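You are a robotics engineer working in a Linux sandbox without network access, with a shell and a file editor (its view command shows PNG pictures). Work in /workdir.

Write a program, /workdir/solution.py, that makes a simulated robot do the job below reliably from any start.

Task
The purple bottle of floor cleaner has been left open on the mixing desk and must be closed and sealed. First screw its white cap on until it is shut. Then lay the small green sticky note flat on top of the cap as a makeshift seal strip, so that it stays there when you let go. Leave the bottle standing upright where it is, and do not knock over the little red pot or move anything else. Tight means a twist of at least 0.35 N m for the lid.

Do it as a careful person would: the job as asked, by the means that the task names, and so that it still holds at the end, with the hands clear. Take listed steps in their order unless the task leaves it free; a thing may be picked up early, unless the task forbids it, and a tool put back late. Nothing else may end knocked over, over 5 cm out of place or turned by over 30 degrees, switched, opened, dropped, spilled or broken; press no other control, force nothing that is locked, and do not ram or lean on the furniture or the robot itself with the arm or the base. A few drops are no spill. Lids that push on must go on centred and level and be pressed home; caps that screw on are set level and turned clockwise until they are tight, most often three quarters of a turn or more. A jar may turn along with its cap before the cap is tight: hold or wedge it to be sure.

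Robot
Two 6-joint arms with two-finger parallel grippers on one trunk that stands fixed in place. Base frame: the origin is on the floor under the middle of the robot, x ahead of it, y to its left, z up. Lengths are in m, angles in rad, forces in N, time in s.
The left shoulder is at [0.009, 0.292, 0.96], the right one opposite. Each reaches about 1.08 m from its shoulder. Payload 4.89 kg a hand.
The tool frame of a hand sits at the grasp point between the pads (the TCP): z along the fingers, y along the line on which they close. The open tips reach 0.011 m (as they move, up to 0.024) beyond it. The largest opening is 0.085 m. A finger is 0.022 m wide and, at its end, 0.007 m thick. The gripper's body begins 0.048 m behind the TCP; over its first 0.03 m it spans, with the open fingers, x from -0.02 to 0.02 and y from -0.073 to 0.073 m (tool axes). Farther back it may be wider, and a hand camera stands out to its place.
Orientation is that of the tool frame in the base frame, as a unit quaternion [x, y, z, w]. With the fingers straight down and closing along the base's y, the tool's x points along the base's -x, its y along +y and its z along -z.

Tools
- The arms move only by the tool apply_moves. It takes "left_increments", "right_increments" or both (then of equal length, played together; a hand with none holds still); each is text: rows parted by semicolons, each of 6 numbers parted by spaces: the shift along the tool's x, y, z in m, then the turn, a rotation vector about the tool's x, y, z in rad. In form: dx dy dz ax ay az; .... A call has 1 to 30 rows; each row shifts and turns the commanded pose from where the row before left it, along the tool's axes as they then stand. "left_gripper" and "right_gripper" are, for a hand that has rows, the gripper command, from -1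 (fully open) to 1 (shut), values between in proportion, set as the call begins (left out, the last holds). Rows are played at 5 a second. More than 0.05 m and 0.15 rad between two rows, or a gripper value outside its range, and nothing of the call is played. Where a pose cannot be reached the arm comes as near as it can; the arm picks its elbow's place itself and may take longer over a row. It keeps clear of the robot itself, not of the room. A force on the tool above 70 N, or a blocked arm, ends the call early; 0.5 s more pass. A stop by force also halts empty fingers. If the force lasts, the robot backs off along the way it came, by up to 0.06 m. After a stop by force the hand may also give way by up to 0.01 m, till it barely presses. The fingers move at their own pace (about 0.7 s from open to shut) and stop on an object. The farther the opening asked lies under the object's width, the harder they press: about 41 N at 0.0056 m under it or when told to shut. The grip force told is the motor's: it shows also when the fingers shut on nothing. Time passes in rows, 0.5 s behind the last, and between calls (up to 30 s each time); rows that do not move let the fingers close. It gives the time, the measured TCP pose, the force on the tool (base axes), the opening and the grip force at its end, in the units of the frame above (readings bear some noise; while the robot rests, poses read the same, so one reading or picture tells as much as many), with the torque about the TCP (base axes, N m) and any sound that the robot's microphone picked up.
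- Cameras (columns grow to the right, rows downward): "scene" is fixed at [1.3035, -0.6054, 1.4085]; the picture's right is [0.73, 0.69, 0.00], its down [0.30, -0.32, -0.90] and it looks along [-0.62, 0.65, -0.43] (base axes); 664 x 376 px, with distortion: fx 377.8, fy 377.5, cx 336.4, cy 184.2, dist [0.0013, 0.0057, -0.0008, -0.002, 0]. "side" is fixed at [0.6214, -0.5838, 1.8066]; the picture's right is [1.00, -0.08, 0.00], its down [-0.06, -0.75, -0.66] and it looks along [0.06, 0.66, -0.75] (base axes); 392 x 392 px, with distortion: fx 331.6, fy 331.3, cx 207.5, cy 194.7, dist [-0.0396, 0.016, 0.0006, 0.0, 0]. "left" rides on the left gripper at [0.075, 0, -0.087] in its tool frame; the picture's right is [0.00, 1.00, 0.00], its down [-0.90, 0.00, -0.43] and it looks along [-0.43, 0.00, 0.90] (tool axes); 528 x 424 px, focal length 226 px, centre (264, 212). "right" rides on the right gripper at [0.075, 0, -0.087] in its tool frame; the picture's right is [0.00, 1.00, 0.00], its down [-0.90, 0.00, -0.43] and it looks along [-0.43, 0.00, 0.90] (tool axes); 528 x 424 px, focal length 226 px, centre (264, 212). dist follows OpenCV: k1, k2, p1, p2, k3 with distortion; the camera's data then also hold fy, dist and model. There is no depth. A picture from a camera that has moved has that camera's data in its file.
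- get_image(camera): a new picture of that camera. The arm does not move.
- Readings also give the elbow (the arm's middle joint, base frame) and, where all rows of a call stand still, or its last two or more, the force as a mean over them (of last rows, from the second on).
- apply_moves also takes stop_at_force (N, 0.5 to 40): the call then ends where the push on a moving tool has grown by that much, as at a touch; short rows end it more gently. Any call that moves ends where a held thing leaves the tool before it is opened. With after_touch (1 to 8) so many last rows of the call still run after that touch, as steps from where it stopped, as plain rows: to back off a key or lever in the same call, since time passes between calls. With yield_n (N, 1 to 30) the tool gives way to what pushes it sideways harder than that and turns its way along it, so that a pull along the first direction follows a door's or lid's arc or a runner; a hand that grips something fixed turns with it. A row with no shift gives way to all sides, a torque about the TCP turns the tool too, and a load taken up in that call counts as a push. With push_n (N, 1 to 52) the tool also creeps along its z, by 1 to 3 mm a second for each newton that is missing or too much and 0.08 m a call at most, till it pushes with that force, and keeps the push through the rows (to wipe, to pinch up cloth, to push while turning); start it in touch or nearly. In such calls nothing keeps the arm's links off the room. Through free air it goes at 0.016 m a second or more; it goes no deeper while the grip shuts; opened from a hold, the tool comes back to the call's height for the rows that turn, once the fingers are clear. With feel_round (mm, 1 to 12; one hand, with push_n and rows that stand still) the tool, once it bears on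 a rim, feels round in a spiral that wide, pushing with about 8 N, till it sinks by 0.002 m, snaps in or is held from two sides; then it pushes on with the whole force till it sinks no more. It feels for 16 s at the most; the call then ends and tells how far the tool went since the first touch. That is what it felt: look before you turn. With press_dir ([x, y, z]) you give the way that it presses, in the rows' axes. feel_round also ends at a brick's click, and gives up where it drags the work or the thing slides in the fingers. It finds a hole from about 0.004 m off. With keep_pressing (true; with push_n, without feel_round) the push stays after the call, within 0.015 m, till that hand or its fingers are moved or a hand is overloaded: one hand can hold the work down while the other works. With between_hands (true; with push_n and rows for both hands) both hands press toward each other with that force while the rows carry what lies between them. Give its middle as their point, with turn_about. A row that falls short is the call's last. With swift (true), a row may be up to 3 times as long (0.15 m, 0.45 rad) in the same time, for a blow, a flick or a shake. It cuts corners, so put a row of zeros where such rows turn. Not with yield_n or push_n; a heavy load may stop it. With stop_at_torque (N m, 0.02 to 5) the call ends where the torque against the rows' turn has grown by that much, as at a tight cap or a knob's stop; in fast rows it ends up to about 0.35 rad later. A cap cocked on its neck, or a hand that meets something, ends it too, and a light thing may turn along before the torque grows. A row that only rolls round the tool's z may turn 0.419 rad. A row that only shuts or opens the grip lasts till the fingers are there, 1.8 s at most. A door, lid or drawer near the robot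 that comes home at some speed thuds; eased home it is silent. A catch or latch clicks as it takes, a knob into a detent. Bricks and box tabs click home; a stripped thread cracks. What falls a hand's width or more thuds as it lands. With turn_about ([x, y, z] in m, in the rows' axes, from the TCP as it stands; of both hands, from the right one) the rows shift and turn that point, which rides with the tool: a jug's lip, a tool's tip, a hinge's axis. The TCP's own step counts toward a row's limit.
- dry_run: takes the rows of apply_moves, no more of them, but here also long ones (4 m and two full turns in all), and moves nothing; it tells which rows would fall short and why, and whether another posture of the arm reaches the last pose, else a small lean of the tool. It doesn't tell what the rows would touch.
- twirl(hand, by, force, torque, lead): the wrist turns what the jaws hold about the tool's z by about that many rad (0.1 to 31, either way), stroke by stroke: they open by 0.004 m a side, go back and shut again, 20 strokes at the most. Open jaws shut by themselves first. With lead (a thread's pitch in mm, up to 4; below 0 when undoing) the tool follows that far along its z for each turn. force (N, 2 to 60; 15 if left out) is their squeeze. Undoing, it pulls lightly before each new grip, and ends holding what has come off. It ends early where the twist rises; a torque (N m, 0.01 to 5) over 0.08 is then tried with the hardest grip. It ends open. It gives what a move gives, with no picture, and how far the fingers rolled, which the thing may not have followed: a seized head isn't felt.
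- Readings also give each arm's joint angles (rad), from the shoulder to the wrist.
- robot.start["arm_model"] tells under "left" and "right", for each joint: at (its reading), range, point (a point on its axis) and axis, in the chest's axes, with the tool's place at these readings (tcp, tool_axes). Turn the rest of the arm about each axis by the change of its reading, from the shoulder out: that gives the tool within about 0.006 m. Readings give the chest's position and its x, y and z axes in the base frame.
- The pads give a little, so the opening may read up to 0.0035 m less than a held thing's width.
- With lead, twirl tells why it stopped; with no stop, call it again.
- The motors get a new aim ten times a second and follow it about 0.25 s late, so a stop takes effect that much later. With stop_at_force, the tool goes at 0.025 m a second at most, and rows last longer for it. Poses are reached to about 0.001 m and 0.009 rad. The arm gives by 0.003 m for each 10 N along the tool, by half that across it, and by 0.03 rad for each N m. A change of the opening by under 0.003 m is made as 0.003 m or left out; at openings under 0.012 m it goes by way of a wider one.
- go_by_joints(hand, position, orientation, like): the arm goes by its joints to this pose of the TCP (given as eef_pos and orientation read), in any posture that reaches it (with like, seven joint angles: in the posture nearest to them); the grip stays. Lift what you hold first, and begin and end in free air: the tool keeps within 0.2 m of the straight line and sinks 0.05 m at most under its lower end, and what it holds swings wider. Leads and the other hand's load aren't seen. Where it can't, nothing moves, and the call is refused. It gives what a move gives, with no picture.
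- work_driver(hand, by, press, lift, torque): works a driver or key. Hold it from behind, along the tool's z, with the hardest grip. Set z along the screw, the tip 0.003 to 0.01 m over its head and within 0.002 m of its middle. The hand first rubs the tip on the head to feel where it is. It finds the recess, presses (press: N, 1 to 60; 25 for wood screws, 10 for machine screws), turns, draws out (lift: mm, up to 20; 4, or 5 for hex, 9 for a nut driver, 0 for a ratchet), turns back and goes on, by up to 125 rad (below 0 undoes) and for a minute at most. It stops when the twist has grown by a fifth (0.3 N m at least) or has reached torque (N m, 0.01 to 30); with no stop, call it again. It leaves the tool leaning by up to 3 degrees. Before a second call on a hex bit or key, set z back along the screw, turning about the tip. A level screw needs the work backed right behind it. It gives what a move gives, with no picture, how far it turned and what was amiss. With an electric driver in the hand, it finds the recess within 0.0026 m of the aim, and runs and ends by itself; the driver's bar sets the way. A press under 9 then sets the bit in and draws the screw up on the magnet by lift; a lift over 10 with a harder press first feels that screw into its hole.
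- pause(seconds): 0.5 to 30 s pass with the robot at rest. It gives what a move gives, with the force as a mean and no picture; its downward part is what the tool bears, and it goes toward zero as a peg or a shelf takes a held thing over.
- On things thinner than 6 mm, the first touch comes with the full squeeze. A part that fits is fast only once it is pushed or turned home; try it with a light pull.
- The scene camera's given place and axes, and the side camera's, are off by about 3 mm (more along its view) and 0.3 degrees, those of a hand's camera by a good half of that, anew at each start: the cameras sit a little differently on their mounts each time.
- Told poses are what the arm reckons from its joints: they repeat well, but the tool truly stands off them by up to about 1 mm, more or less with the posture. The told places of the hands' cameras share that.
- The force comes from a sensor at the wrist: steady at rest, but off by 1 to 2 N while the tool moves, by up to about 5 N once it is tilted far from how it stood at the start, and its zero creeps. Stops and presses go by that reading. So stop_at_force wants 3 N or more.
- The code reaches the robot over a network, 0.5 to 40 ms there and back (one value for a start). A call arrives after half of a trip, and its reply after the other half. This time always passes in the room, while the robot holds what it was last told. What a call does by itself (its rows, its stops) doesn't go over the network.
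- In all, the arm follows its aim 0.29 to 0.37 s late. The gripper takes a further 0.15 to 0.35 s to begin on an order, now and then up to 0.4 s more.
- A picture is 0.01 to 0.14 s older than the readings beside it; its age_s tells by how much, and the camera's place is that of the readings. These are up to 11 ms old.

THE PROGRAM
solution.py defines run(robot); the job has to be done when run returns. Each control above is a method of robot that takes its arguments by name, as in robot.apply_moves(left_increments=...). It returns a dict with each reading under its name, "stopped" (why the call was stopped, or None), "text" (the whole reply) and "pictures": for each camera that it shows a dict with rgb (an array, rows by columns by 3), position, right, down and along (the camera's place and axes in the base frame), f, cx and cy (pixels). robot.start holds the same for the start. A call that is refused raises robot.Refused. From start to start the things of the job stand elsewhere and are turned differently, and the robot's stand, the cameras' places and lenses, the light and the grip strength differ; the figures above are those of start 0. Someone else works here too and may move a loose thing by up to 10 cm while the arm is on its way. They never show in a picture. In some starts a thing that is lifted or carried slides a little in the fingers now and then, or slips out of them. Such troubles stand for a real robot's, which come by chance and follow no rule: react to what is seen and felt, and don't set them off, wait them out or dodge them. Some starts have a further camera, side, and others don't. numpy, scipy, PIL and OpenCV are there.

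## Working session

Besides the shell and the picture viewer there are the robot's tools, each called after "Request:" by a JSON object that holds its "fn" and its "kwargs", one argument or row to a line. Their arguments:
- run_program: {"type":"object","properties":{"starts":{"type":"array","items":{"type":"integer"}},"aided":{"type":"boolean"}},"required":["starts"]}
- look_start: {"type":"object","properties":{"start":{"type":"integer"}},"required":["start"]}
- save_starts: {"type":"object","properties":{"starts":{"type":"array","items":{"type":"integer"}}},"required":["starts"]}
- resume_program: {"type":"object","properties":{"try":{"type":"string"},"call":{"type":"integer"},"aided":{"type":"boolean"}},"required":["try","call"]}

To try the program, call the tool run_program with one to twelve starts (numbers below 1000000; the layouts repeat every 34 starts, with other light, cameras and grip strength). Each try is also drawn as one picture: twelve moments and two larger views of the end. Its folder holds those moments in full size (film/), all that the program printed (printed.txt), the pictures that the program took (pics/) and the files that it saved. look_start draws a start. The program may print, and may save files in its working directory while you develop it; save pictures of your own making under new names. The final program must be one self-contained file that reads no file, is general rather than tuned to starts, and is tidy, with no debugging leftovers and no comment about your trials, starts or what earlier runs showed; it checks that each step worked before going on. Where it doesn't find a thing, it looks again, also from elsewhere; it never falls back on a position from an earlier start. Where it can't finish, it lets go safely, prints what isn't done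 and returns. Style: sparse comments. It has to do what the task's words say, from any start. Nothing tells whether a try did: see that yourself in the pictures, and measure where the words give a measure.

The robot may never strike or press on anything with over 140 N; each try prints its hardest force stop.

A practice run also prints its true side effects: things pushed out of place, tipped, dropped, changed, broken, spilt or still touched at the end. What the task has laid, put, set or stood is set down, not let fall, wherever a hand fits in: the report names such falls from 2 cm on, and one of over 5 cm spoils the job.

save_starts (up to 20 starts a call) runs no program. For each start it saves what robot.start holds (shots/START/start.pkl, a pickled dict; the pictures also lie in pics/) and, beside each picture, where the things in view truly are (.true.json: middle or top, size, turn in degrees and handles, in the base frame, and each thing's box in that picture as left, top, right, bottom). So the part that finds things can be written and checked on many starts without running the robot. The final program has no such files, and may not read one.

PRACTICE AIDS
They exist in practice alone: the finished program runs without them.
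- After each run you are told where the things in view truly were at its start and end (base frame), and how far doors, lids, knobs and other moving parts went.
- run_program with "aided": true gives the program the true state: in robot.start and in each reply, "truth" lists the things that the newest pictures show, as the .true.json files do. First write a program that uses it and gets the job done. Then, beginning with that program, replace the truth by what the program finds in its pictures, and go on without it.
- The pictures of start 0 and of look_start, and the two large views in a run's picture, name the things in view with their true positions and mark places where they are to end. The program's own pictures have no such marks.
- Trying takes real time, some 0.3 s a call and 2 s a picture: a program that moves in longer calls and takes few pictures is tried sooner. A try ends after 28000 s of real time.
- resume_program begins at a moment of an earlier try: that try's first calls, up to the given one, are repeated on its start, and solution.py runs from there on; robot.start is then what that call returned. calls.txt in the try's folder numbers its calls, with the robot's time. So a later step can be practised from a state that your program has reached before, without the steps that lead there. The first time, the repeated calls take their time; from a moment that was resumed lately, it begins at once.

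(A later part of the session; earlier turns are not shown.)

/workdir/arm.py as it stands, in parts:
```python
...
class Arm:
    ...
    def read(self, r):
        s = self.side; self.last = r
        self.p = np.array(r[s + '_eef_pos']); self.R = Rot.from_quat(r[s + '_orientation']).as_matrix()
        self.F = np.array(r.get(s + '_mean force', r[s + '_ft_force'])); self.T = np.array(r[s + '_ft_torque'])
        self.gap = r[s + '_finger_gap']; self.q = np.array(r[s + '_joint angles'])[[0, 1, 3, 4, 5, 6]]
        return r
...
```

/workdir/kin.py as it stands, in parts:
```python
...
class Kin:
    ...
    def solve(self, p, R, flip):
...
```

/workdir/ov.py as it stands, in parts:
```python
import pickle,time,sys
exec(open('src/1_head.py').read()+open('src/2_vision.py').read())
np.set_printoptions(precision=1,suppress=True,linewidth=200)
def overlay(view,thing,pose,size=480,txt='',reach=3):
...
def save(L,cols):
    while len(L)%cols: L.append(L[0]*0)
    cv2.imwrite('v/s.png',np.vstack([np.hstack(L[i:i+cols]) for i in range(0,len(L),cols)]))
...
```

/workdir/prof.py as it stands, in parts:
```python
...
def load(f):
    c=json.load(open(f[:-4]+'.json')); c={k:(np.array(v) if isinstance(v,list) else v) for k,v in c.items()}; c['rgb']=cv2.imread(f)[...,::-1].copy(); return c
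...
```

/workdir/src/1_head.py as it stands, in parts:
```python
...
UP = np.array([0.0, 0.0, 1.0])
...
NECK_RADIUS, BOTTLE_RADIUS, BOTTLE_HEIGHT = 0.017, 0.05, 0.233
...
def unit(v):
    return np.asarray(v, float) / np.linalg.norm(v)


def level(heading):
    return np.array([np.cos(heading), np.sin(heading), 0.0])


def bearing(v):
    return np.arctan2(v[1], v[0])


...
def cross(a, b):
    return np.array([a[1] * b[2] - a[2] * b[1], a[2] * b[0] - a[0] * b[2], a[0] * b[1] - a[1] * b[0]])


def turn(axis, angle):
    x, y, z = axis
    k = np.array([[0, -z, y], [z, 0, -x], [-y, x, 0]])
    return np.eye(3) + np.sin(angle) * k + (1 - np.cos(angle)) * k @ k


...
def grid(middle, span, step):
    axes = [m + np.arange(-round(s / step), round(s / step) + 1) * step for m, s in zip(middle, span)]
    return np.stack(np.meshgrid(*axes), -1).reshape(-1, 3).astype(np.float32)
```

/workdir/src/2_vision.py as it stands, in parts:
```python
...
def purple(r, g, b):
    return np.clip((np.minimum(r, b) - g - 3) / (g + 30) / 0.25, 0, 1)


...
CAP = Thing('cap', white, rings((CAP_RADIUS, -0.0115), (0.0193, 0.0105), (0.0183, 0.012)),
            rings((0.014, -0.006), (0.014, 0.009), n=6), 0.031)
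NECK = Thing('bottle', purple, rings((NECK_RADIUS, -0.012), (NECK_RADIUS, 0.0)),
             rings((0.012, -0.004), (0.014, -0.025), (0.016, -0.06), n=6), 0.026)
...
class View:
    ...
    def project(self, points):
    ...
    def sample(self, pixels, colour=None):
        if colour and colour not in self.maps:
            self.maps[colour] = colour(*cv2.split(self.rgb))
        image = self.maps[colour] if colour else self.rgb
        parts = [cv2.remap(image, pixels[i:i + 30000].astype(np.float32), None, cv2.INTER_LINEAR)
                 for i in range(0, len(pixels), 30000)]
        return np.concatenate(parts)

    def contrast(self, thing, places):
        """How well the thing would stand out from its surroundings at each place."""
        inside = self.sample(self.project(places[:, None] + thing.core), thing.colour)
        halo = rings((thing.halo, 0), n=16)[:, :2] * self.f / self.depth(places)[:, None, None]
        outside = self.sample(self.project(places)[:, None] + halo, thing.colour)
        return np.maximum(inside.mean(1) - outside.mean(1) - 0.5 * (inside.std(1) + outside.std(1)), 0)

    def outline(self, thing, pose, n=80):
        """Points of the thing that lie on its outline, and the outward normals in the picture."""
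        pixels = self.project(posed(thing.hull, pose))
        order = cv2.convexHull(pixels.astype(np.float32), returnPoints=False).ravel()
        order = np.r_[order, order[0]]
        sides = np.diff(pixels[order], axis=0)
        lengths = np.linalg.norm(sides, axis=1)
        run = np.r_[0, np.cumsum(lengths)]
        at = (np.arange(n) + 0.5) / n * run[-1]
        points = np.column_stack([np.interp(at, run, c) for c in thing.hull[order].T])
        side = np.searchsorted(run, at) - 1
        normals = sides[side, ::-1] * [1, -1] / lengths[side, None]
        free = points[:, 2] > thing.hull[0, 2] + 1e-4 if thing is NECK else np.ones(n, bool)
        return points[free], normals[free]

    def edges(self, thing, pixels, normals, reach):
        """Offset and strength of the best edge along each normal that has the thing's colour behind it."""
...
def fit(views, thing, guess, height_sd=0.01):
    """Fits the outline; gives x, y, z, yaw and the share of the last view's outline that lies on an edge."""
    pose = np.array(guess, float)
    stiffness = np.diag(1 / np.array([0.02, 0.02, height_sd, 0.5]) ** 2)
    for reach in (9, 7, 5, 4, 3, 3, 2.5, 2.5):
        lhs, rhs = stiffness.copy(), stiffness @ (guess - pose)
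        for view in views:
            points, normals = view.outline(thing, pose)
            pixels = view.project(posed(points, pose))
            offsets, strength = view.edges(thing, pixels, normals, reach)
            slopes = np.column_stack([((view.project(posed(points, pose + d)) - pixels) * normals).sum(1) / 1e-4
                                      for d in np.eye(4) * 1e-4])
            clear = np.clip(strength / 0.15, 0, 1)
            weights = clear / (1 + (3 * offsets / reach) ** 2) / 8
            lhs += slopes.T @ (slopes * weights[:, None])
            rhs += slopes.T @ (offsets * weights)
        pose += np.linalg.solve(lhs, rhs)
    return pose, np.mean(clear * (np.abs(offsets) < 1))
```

View /workdir/v/s.png

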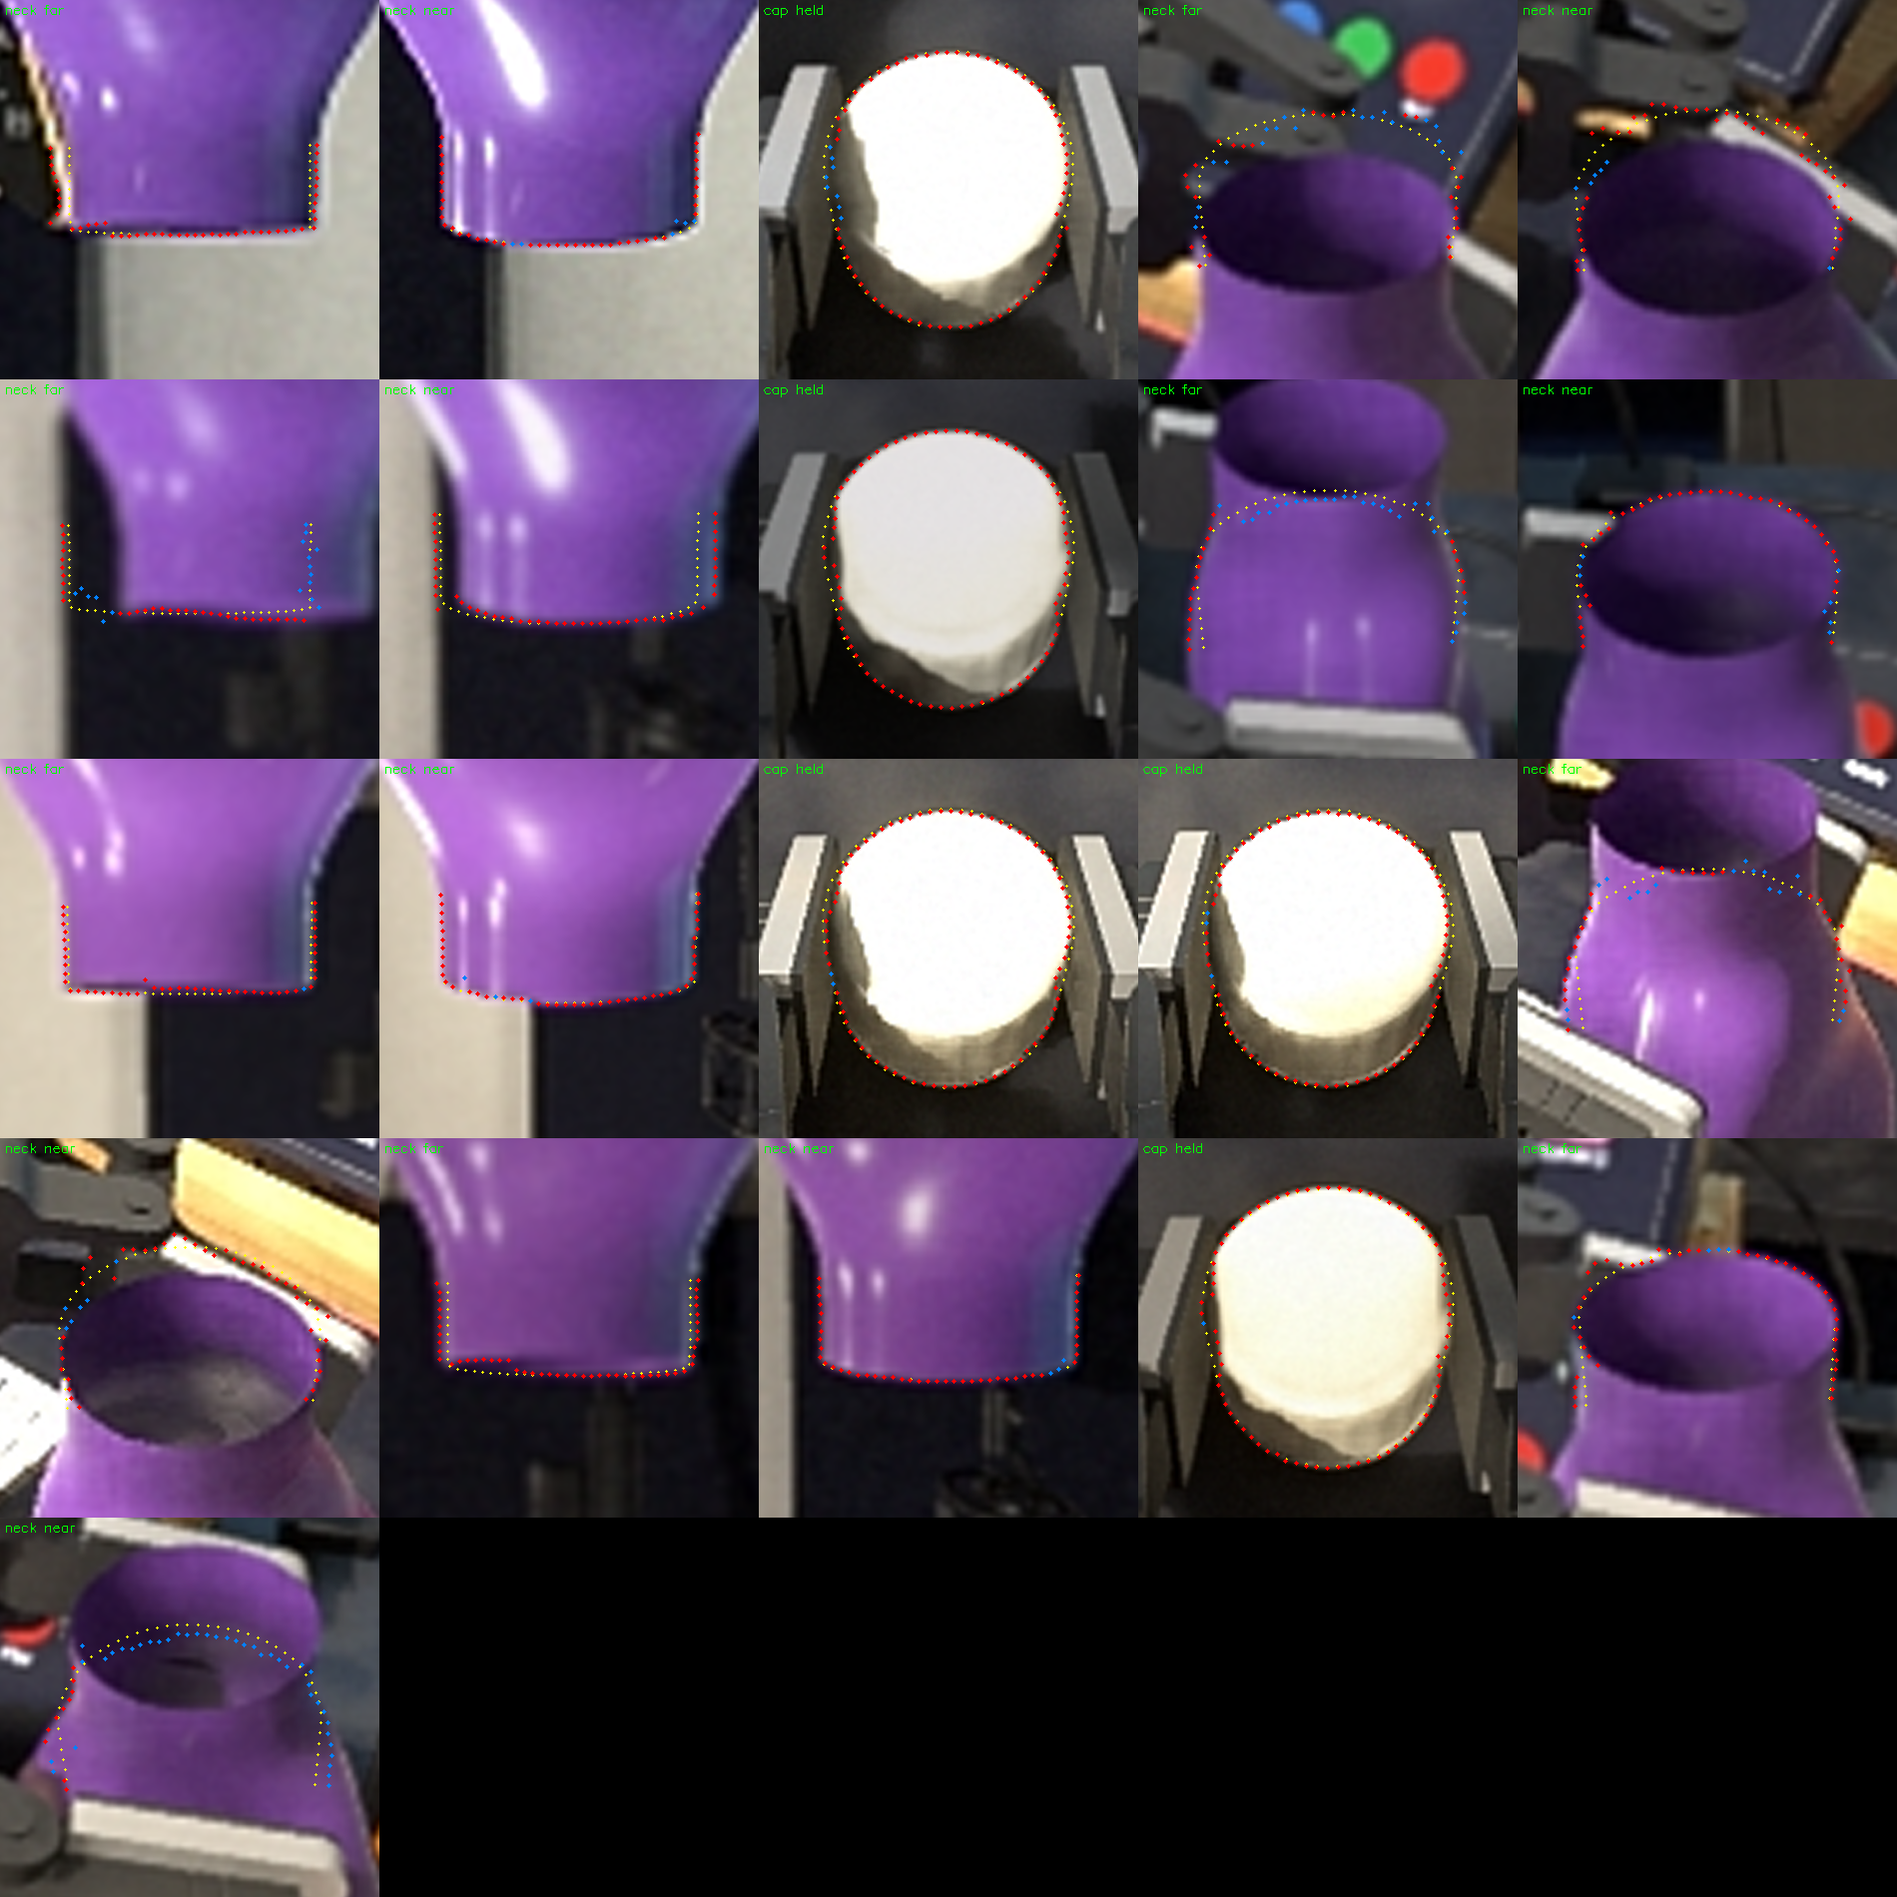

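```bash
cd /workdir; python - <<'E'
s=open('src/2_vision.py').read()
a=s.index("        free = points")
s=s[:a]+'''        points, normals = points, normals
        if thing is NECK:
            upper = points[:, 2] > thing.hull[0, 2] + 1e-4
            points, normals = points[upper], normals[upper]
            if self.at[2] > pose[2] + 0.02:
                near = bearing(self.at - pose[:3]) + np.linspace(-1.1, 1.1, n // 4)
                arc = NECK_RADIUS * np.array([level(a) for a in near])
                along = np.gradient(self.project(posed(arc, pose)), axis=0)
                points = np.vstack([points, arc])
                normals = np.vstack([normals, [unit([v[1], -v[0]]) for v in along]])
        return points, normals

    def edge(self, thing, pixels, normals):
        """Colour change across each pixel, and its strength as an edge with the thing's colour behind it."""
        def at(shift, colour=None):
            return self.sample(pixels + normals * shift, colour)

        inner, outer = at(-1.2), at(1.2)
        change = np.linalg.norm(inner - outer, axis=2)
        behind = np.maximum(at(-2, thing.colour), at(-5, thing.colour)) - at(2.5, thing.colour)
        return change, change / (np.linalg.norm(inner + outer, axis=2) + 120) * np.clip(behind / 0.15, 0, 1)

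    def support(self, thing, pose, shifts):
        """Share of the outline that lies on edges, for each shift of the pose."""
        points, normals = self.outline(thing, pose, 48)
        strength = self.edge(thing, self.project(posed(points, pose) + shifts[:, None]), normals)[1]
        return np.tanh(strength / 0.15).mean(1)

    def snap(self, thing, pixels, normals, reach):
        """Offset and strength of the best edge along each normal."""
        offsets = np.arange(-reach, reach + 0.1, 0.25)
        change, strength = self.edge(thing, pixels[:, None] + normals[:, None] * offsets[:, None], normals[:, None])
        best = np.argmax(strength * (1 - 0.6 * (offsets / reach) ** 2), axis=1)
        weights = (np.abs(offsets - offsets[best, None]) < 1.6) * change ** 4 + 1e-9
        return (weights * offsets).sum(1) / weights.sum(1), strength[np.arange(len(best)), best]


def posed(points, pose):
    return points @ turn(UP, pose[3]).T + pose[:3]


def coloured(views, thing, places):
    """In how many views each place shows the thing's colour."""
    return sum(view.sample(view.project(places[:, None] + thing.core[::6].mean(0)), thing.colour)[:, 0] > 0.3
               for view in views)


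def search(views, thing, places, seen_by):
    """The place where the thing stands out best, and its contrast in each view."""
    places = places[coloured(views, thing, places) >= seen_by]
    if not len(places):
        return None, np.zeros(len(views))
    contrasts = np.array([view.contrast(thing, places) for view in views])
    scores = np.sqrt(contrasts).sum(0)
    best = np.argmax(scores)
    peak = (scores >= 0.97 * scores[best]) & (np.linalg.norm(places - places[best], axis=1) < 0.02)
    return places[peak].mean(0).astype(float), contrasts[:, best]


def measure(views, thing, guess, span, height_sd, yaws=(0.0,)):
    """Fits the outline near a guess; gives x, y, z, yaw and the share of the outline that lies on edges."""
    guess = np.r_[guess, 0.0][:4]
    shifts = grid(np.zeros(3), (span, span, 2 * height_sd), 0.002)
    shifts = shifts[coloured(views, thing, guess[:3] + shifts) == len(views)]
    if not len(shifts):
        return guess, 0.0
    poses = [guess + [0, 0, 0, yaw] for yaw in yaws]
    scores = np.array([np.mean([view.support(thing, pose, shifts) for view in views], axis=0) for pose in poses])
    scores -= 0.02 * (shifts[:, 2] / height_sd) ** 2
    i, j = np.unravel_index(np.argmax(scores), scores.shape)
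    pose = poses[i] + np.r_[shifts[j], 0]
    stiffness = np.diag(1 / np.array([0.02, 0.02, height_sd, 0.5]) ** 2)
    for reach in (4, 3, 3, 2.5, 2.5):
        lhs, rhs = stiffness.copy(), stiffness @ UP.take([0, 0, 2, 0]) * (guess[2] - pose[2])
        shares = []
        for view in views:
            points, normals = view.outline(thing, pose)
            pixels = view.project(posed(points, pose))
            offsets, strength = view.snap(thing, pixels, normals, reach)
            slopes = np.column_stack([((view.project(posed(points, pose + d)) - pixels) * normals).sum(1) / 1e-4
                                      for d in np.eye(4) * 1e-4])
            clear = np.clip(strength / 0.12, 0, 1)
            weights = clear / (1 + (3 * offsets / reach) ** 2) / 8
            lhs += slopes.T @ (slopes * weights[:, None])
            rhs += slopes.T @ (offsets * weights)
            shares.append(np.mean(clear * (np.abs(offsets) < 1.2)))
        pose += np.linalg.solve(lhs, rhs)
    return pose, min(shares)


'''
s=s.replace("        points, normals = points, normals\n","")
s=s.replace("stiffness @ UP.take([0, 0, 2, 0]) * (guess[2] - pose[2])","stiffness[2] * (guess[2] - pose[2])")
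s=s.replace("np.clip((np.minimum(r, b) - g - 3) / (g + 30) / 0.25, 0, 1)","np.clip((np.minimum(r, b) - g - 2) / 45, 0, 1)")
open('src/2_vision.py','w').write(s)
s=open('ov.py').read().replace('view.edges','view.snap'); open('ov.py','w').write(s)
E
cat > tv1.py <<'E'
from ov import *
rng=np.random.default_rng(0); L=[]
for run in ['022_start30','022_start2','022_start27','016_start0']:
    log=pickle.load(open(f'runs/{run}/log.pkl','rb')); print(run); seen=0
    for i,e in enumerate(log[:13]):
        tag=e[0]; thing,name,dz=(NECK,'cleaner bottle',0.109) if 'neck' in tag else (CAP,'lid',0)
        t=[t for t in e[2] if t['name']==name]
        if not t or tag=='cap on' and seen>0 or tag in('cap far','cap on h1'): continue
        seen+=tag=='cap on'
        p=np.array(t[0]['centre'])+UP*dz
        o=''
        for vs,sd in [([e],0.004),([e],0.001)]+([([log[i-1],e],0.004)] if 'near' in tag else []):
            views=[View(x[1]) for x in vs]; t0=time.time()
            pose,q=measure(views,thing,p+rng.uniform(-1,1,3)*[.03,.03,0],0.05,sd)
            M=np.array([unit(np.r_[e[4][:2,2],0]),cross(UP,unit(np.r_[e[4][:2,2],0])),UP])
            o+=' | %-18s %.2f %.1fs'%(M@(pose[:3]-p)*1000,q,time.time()-t0)
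            if sd<0.002 and (thing is NECK): L.append(overlay(views[-1],thing,pose,300,tag))
        print('  %-10s'%tag,o)
save(L,4)
E
python tv1.py
```

```text
022_start30
  neck far    | [-9.6 -1.4  0.8]   0.96 0.1s | [-7.1 -1.4  0.5]   0.98 0.0s
  neck near   | [ 1.4 -1.3  0.6]   0.90 0.1s | [-0.3 -1.3  0.2]   0.91 0.0s | [ 0.1 -1.3  0.3]   0.90 0.1s
  cap near    | [-0.6  0.8 -1.7]   1.00 0.0s | [-1.3  0.7 -0.5]   1.00 0.0s | [-0.7  0.8 -1.5]   1.00 0.1s
  cap held    | [ 0.4  1.3 -2.3]   0.76 0.1s | [-0.1  1.3 -0.9]   0.74 0.0s
  neck far    | [-0.2  1.7 -1.5]   0.80 0.1s | [-2.4  1.7 -0.2]   0.81 0.0s
  neck near   | [ 0.2  1.8 -1.2]   0.75 0.1s | [-0.8  1.7 -0. ]   0.71 0.0s | [ 1.1  1.7 -2.2]   0.77 0.1s
  cap on      | [ 0.3  1.  -1.7]   0.94 0.0s | [-0.1  0.9 -0.7]   0.88 0.0s
022_start2
  neck far    | [-13.2   1.1   1.4] 1.00 0.1s | [-9.8  1.2  0.7]   1.00 0.0s
  neck near   | [-6.5  1.3 -0.8]   0.86 0.1s | [-4.8 -1.5 -0.3]   0.73 0.0s | [-1.4  1.1  0.5]   0.86 0.1s
  cap near    | [ 2.4 -0.1 -0.2]   1.00 0.0s | [ 2.3 -0.1 -0.1]   1.00 0.0s | [ 2.2 -0.2  0.1]   1.00 0.1s
  cap held    | [ 2.8 -0.1 -1.3]   0.82 0.0s | [ 2.5 -0.2 -0.6]   0.80 0.0s
  neck far    | [ 2.8 -0.7 -0.3]   0.86 0.1s | [ 2.3 -0.8 -0. ]   0.84 0.0s
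  neck near   | [ 6.3  0.5 -1.9]   0.90 0.0s | [ 4.4  0.5 -0.3]   0.89 0.0s | [ 9.9  0.2 -5.2]   0.25 0.1s
  cap on      | [ 3.1  0.3 -0.5]   0.98 0.0s | [ 3.   0.3 -0.2]   0.99 0.0s
022_start27
  neck far    | [-4.4  2.3 -0.2]   0.98 0.0s | [-5.   2.3 -0.1]   0.98 0.0s
  neck near   | [1.  2.5 0. ]      0.97 0.1s | [0.9 2.5 0. ]      0.97 0.0s | [-0.6  2.5 -0.3]   0.95 0.1s
  cap near    | [ 2.8 -1.  -2.1]   1.00 0.1s | [ 1.8 -1.  -0.6]   1.00 0.0s | [ 2.7 -0.9 -2.1]   1.00 0.3s
  cap held    | [ 3.1 -0.3 -2.8]   0.88 0.1s | [ 2.4 -0.2 -1.1]   0.85 0.0s
  cap near    | [ 2.9 -0.9 -1.7]   1.00 0.1s | [ 2.1 -0.9 -0.5]   1.00 0.0s | [ 2.9 -1.  -2. ]   1.00 0.3s
  cap held    | [ 3.9 -0.5 -3. ]   0.84 0.1s | [ 3.2 -0.4 -1.1]   0.80 0.0s
  neck far    | [-0.5 -1.3  0.2]   0.73 0.1s | [-0.2 -1.3 -0. ]   0.77 0.0s
  neck near   | [ 2.7 -1.7 -1.9]   0.78 0.0s | [ 1.  -2.  -0.1]   0.75 0.0s | [ 2.4 -1.5 -1.7]   0.81 0.1s
  cap on      | [ 3.4 -1.5 -2.4]   0.96 0.1s | [ 2.9 -1.5 -0.9]   0.96 0.0s
016_start0
  neck far    | [-9.1  0.2  0.9]   0.88 0.1s | [-0.3  0.1  0.5]   0.73 0.0s
  neck near   | [-6.  -0.4 -0.1]   0.91 0.0s | [-5.5 -0.5 -0. ]   0.92 0.0s | [-2.3 -0.1  0.6]   0.77 0.1s
  cap near    | [-1.1  1.4  1.8]   1.00 0.0s | [-0.3  1.4  0.5]   1.00 0.0s | [-1.3  1.5  2.1]   1.00 0.1s
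  cap held    | [-0.6  2.   1.2]   0.83 0.0s | [-0.3  2.1  0.4]   0.85 0.0s
  neck far    | [-0.7  1.1  2.1]   0.84 0.0s | [2.6 0.9 0.3]      0.79 0.0s
  neck near   | [0.7 0.8 1.4]      0.62 0.0s | [2.  0.9 0.2]      0.64 0.0s | [-0.3  0.5  2.2]   0.59 0.1s
  cap on      | [ 0.7  1.2 -0.6]   0.85 0.0s | [ 0.4  1.2 -0.2]   0.88 0.0s
  cap done    | [-0.3  1.9  1. ]   0.89 0.0s | [0.5 1.9 0.1]      0.89 0.0s
  cap side    | [-3.2 -0.4 -0.3]   0.73 0.1s | [-2.8 -0.4 -0.1]   0.73 0.0s
```

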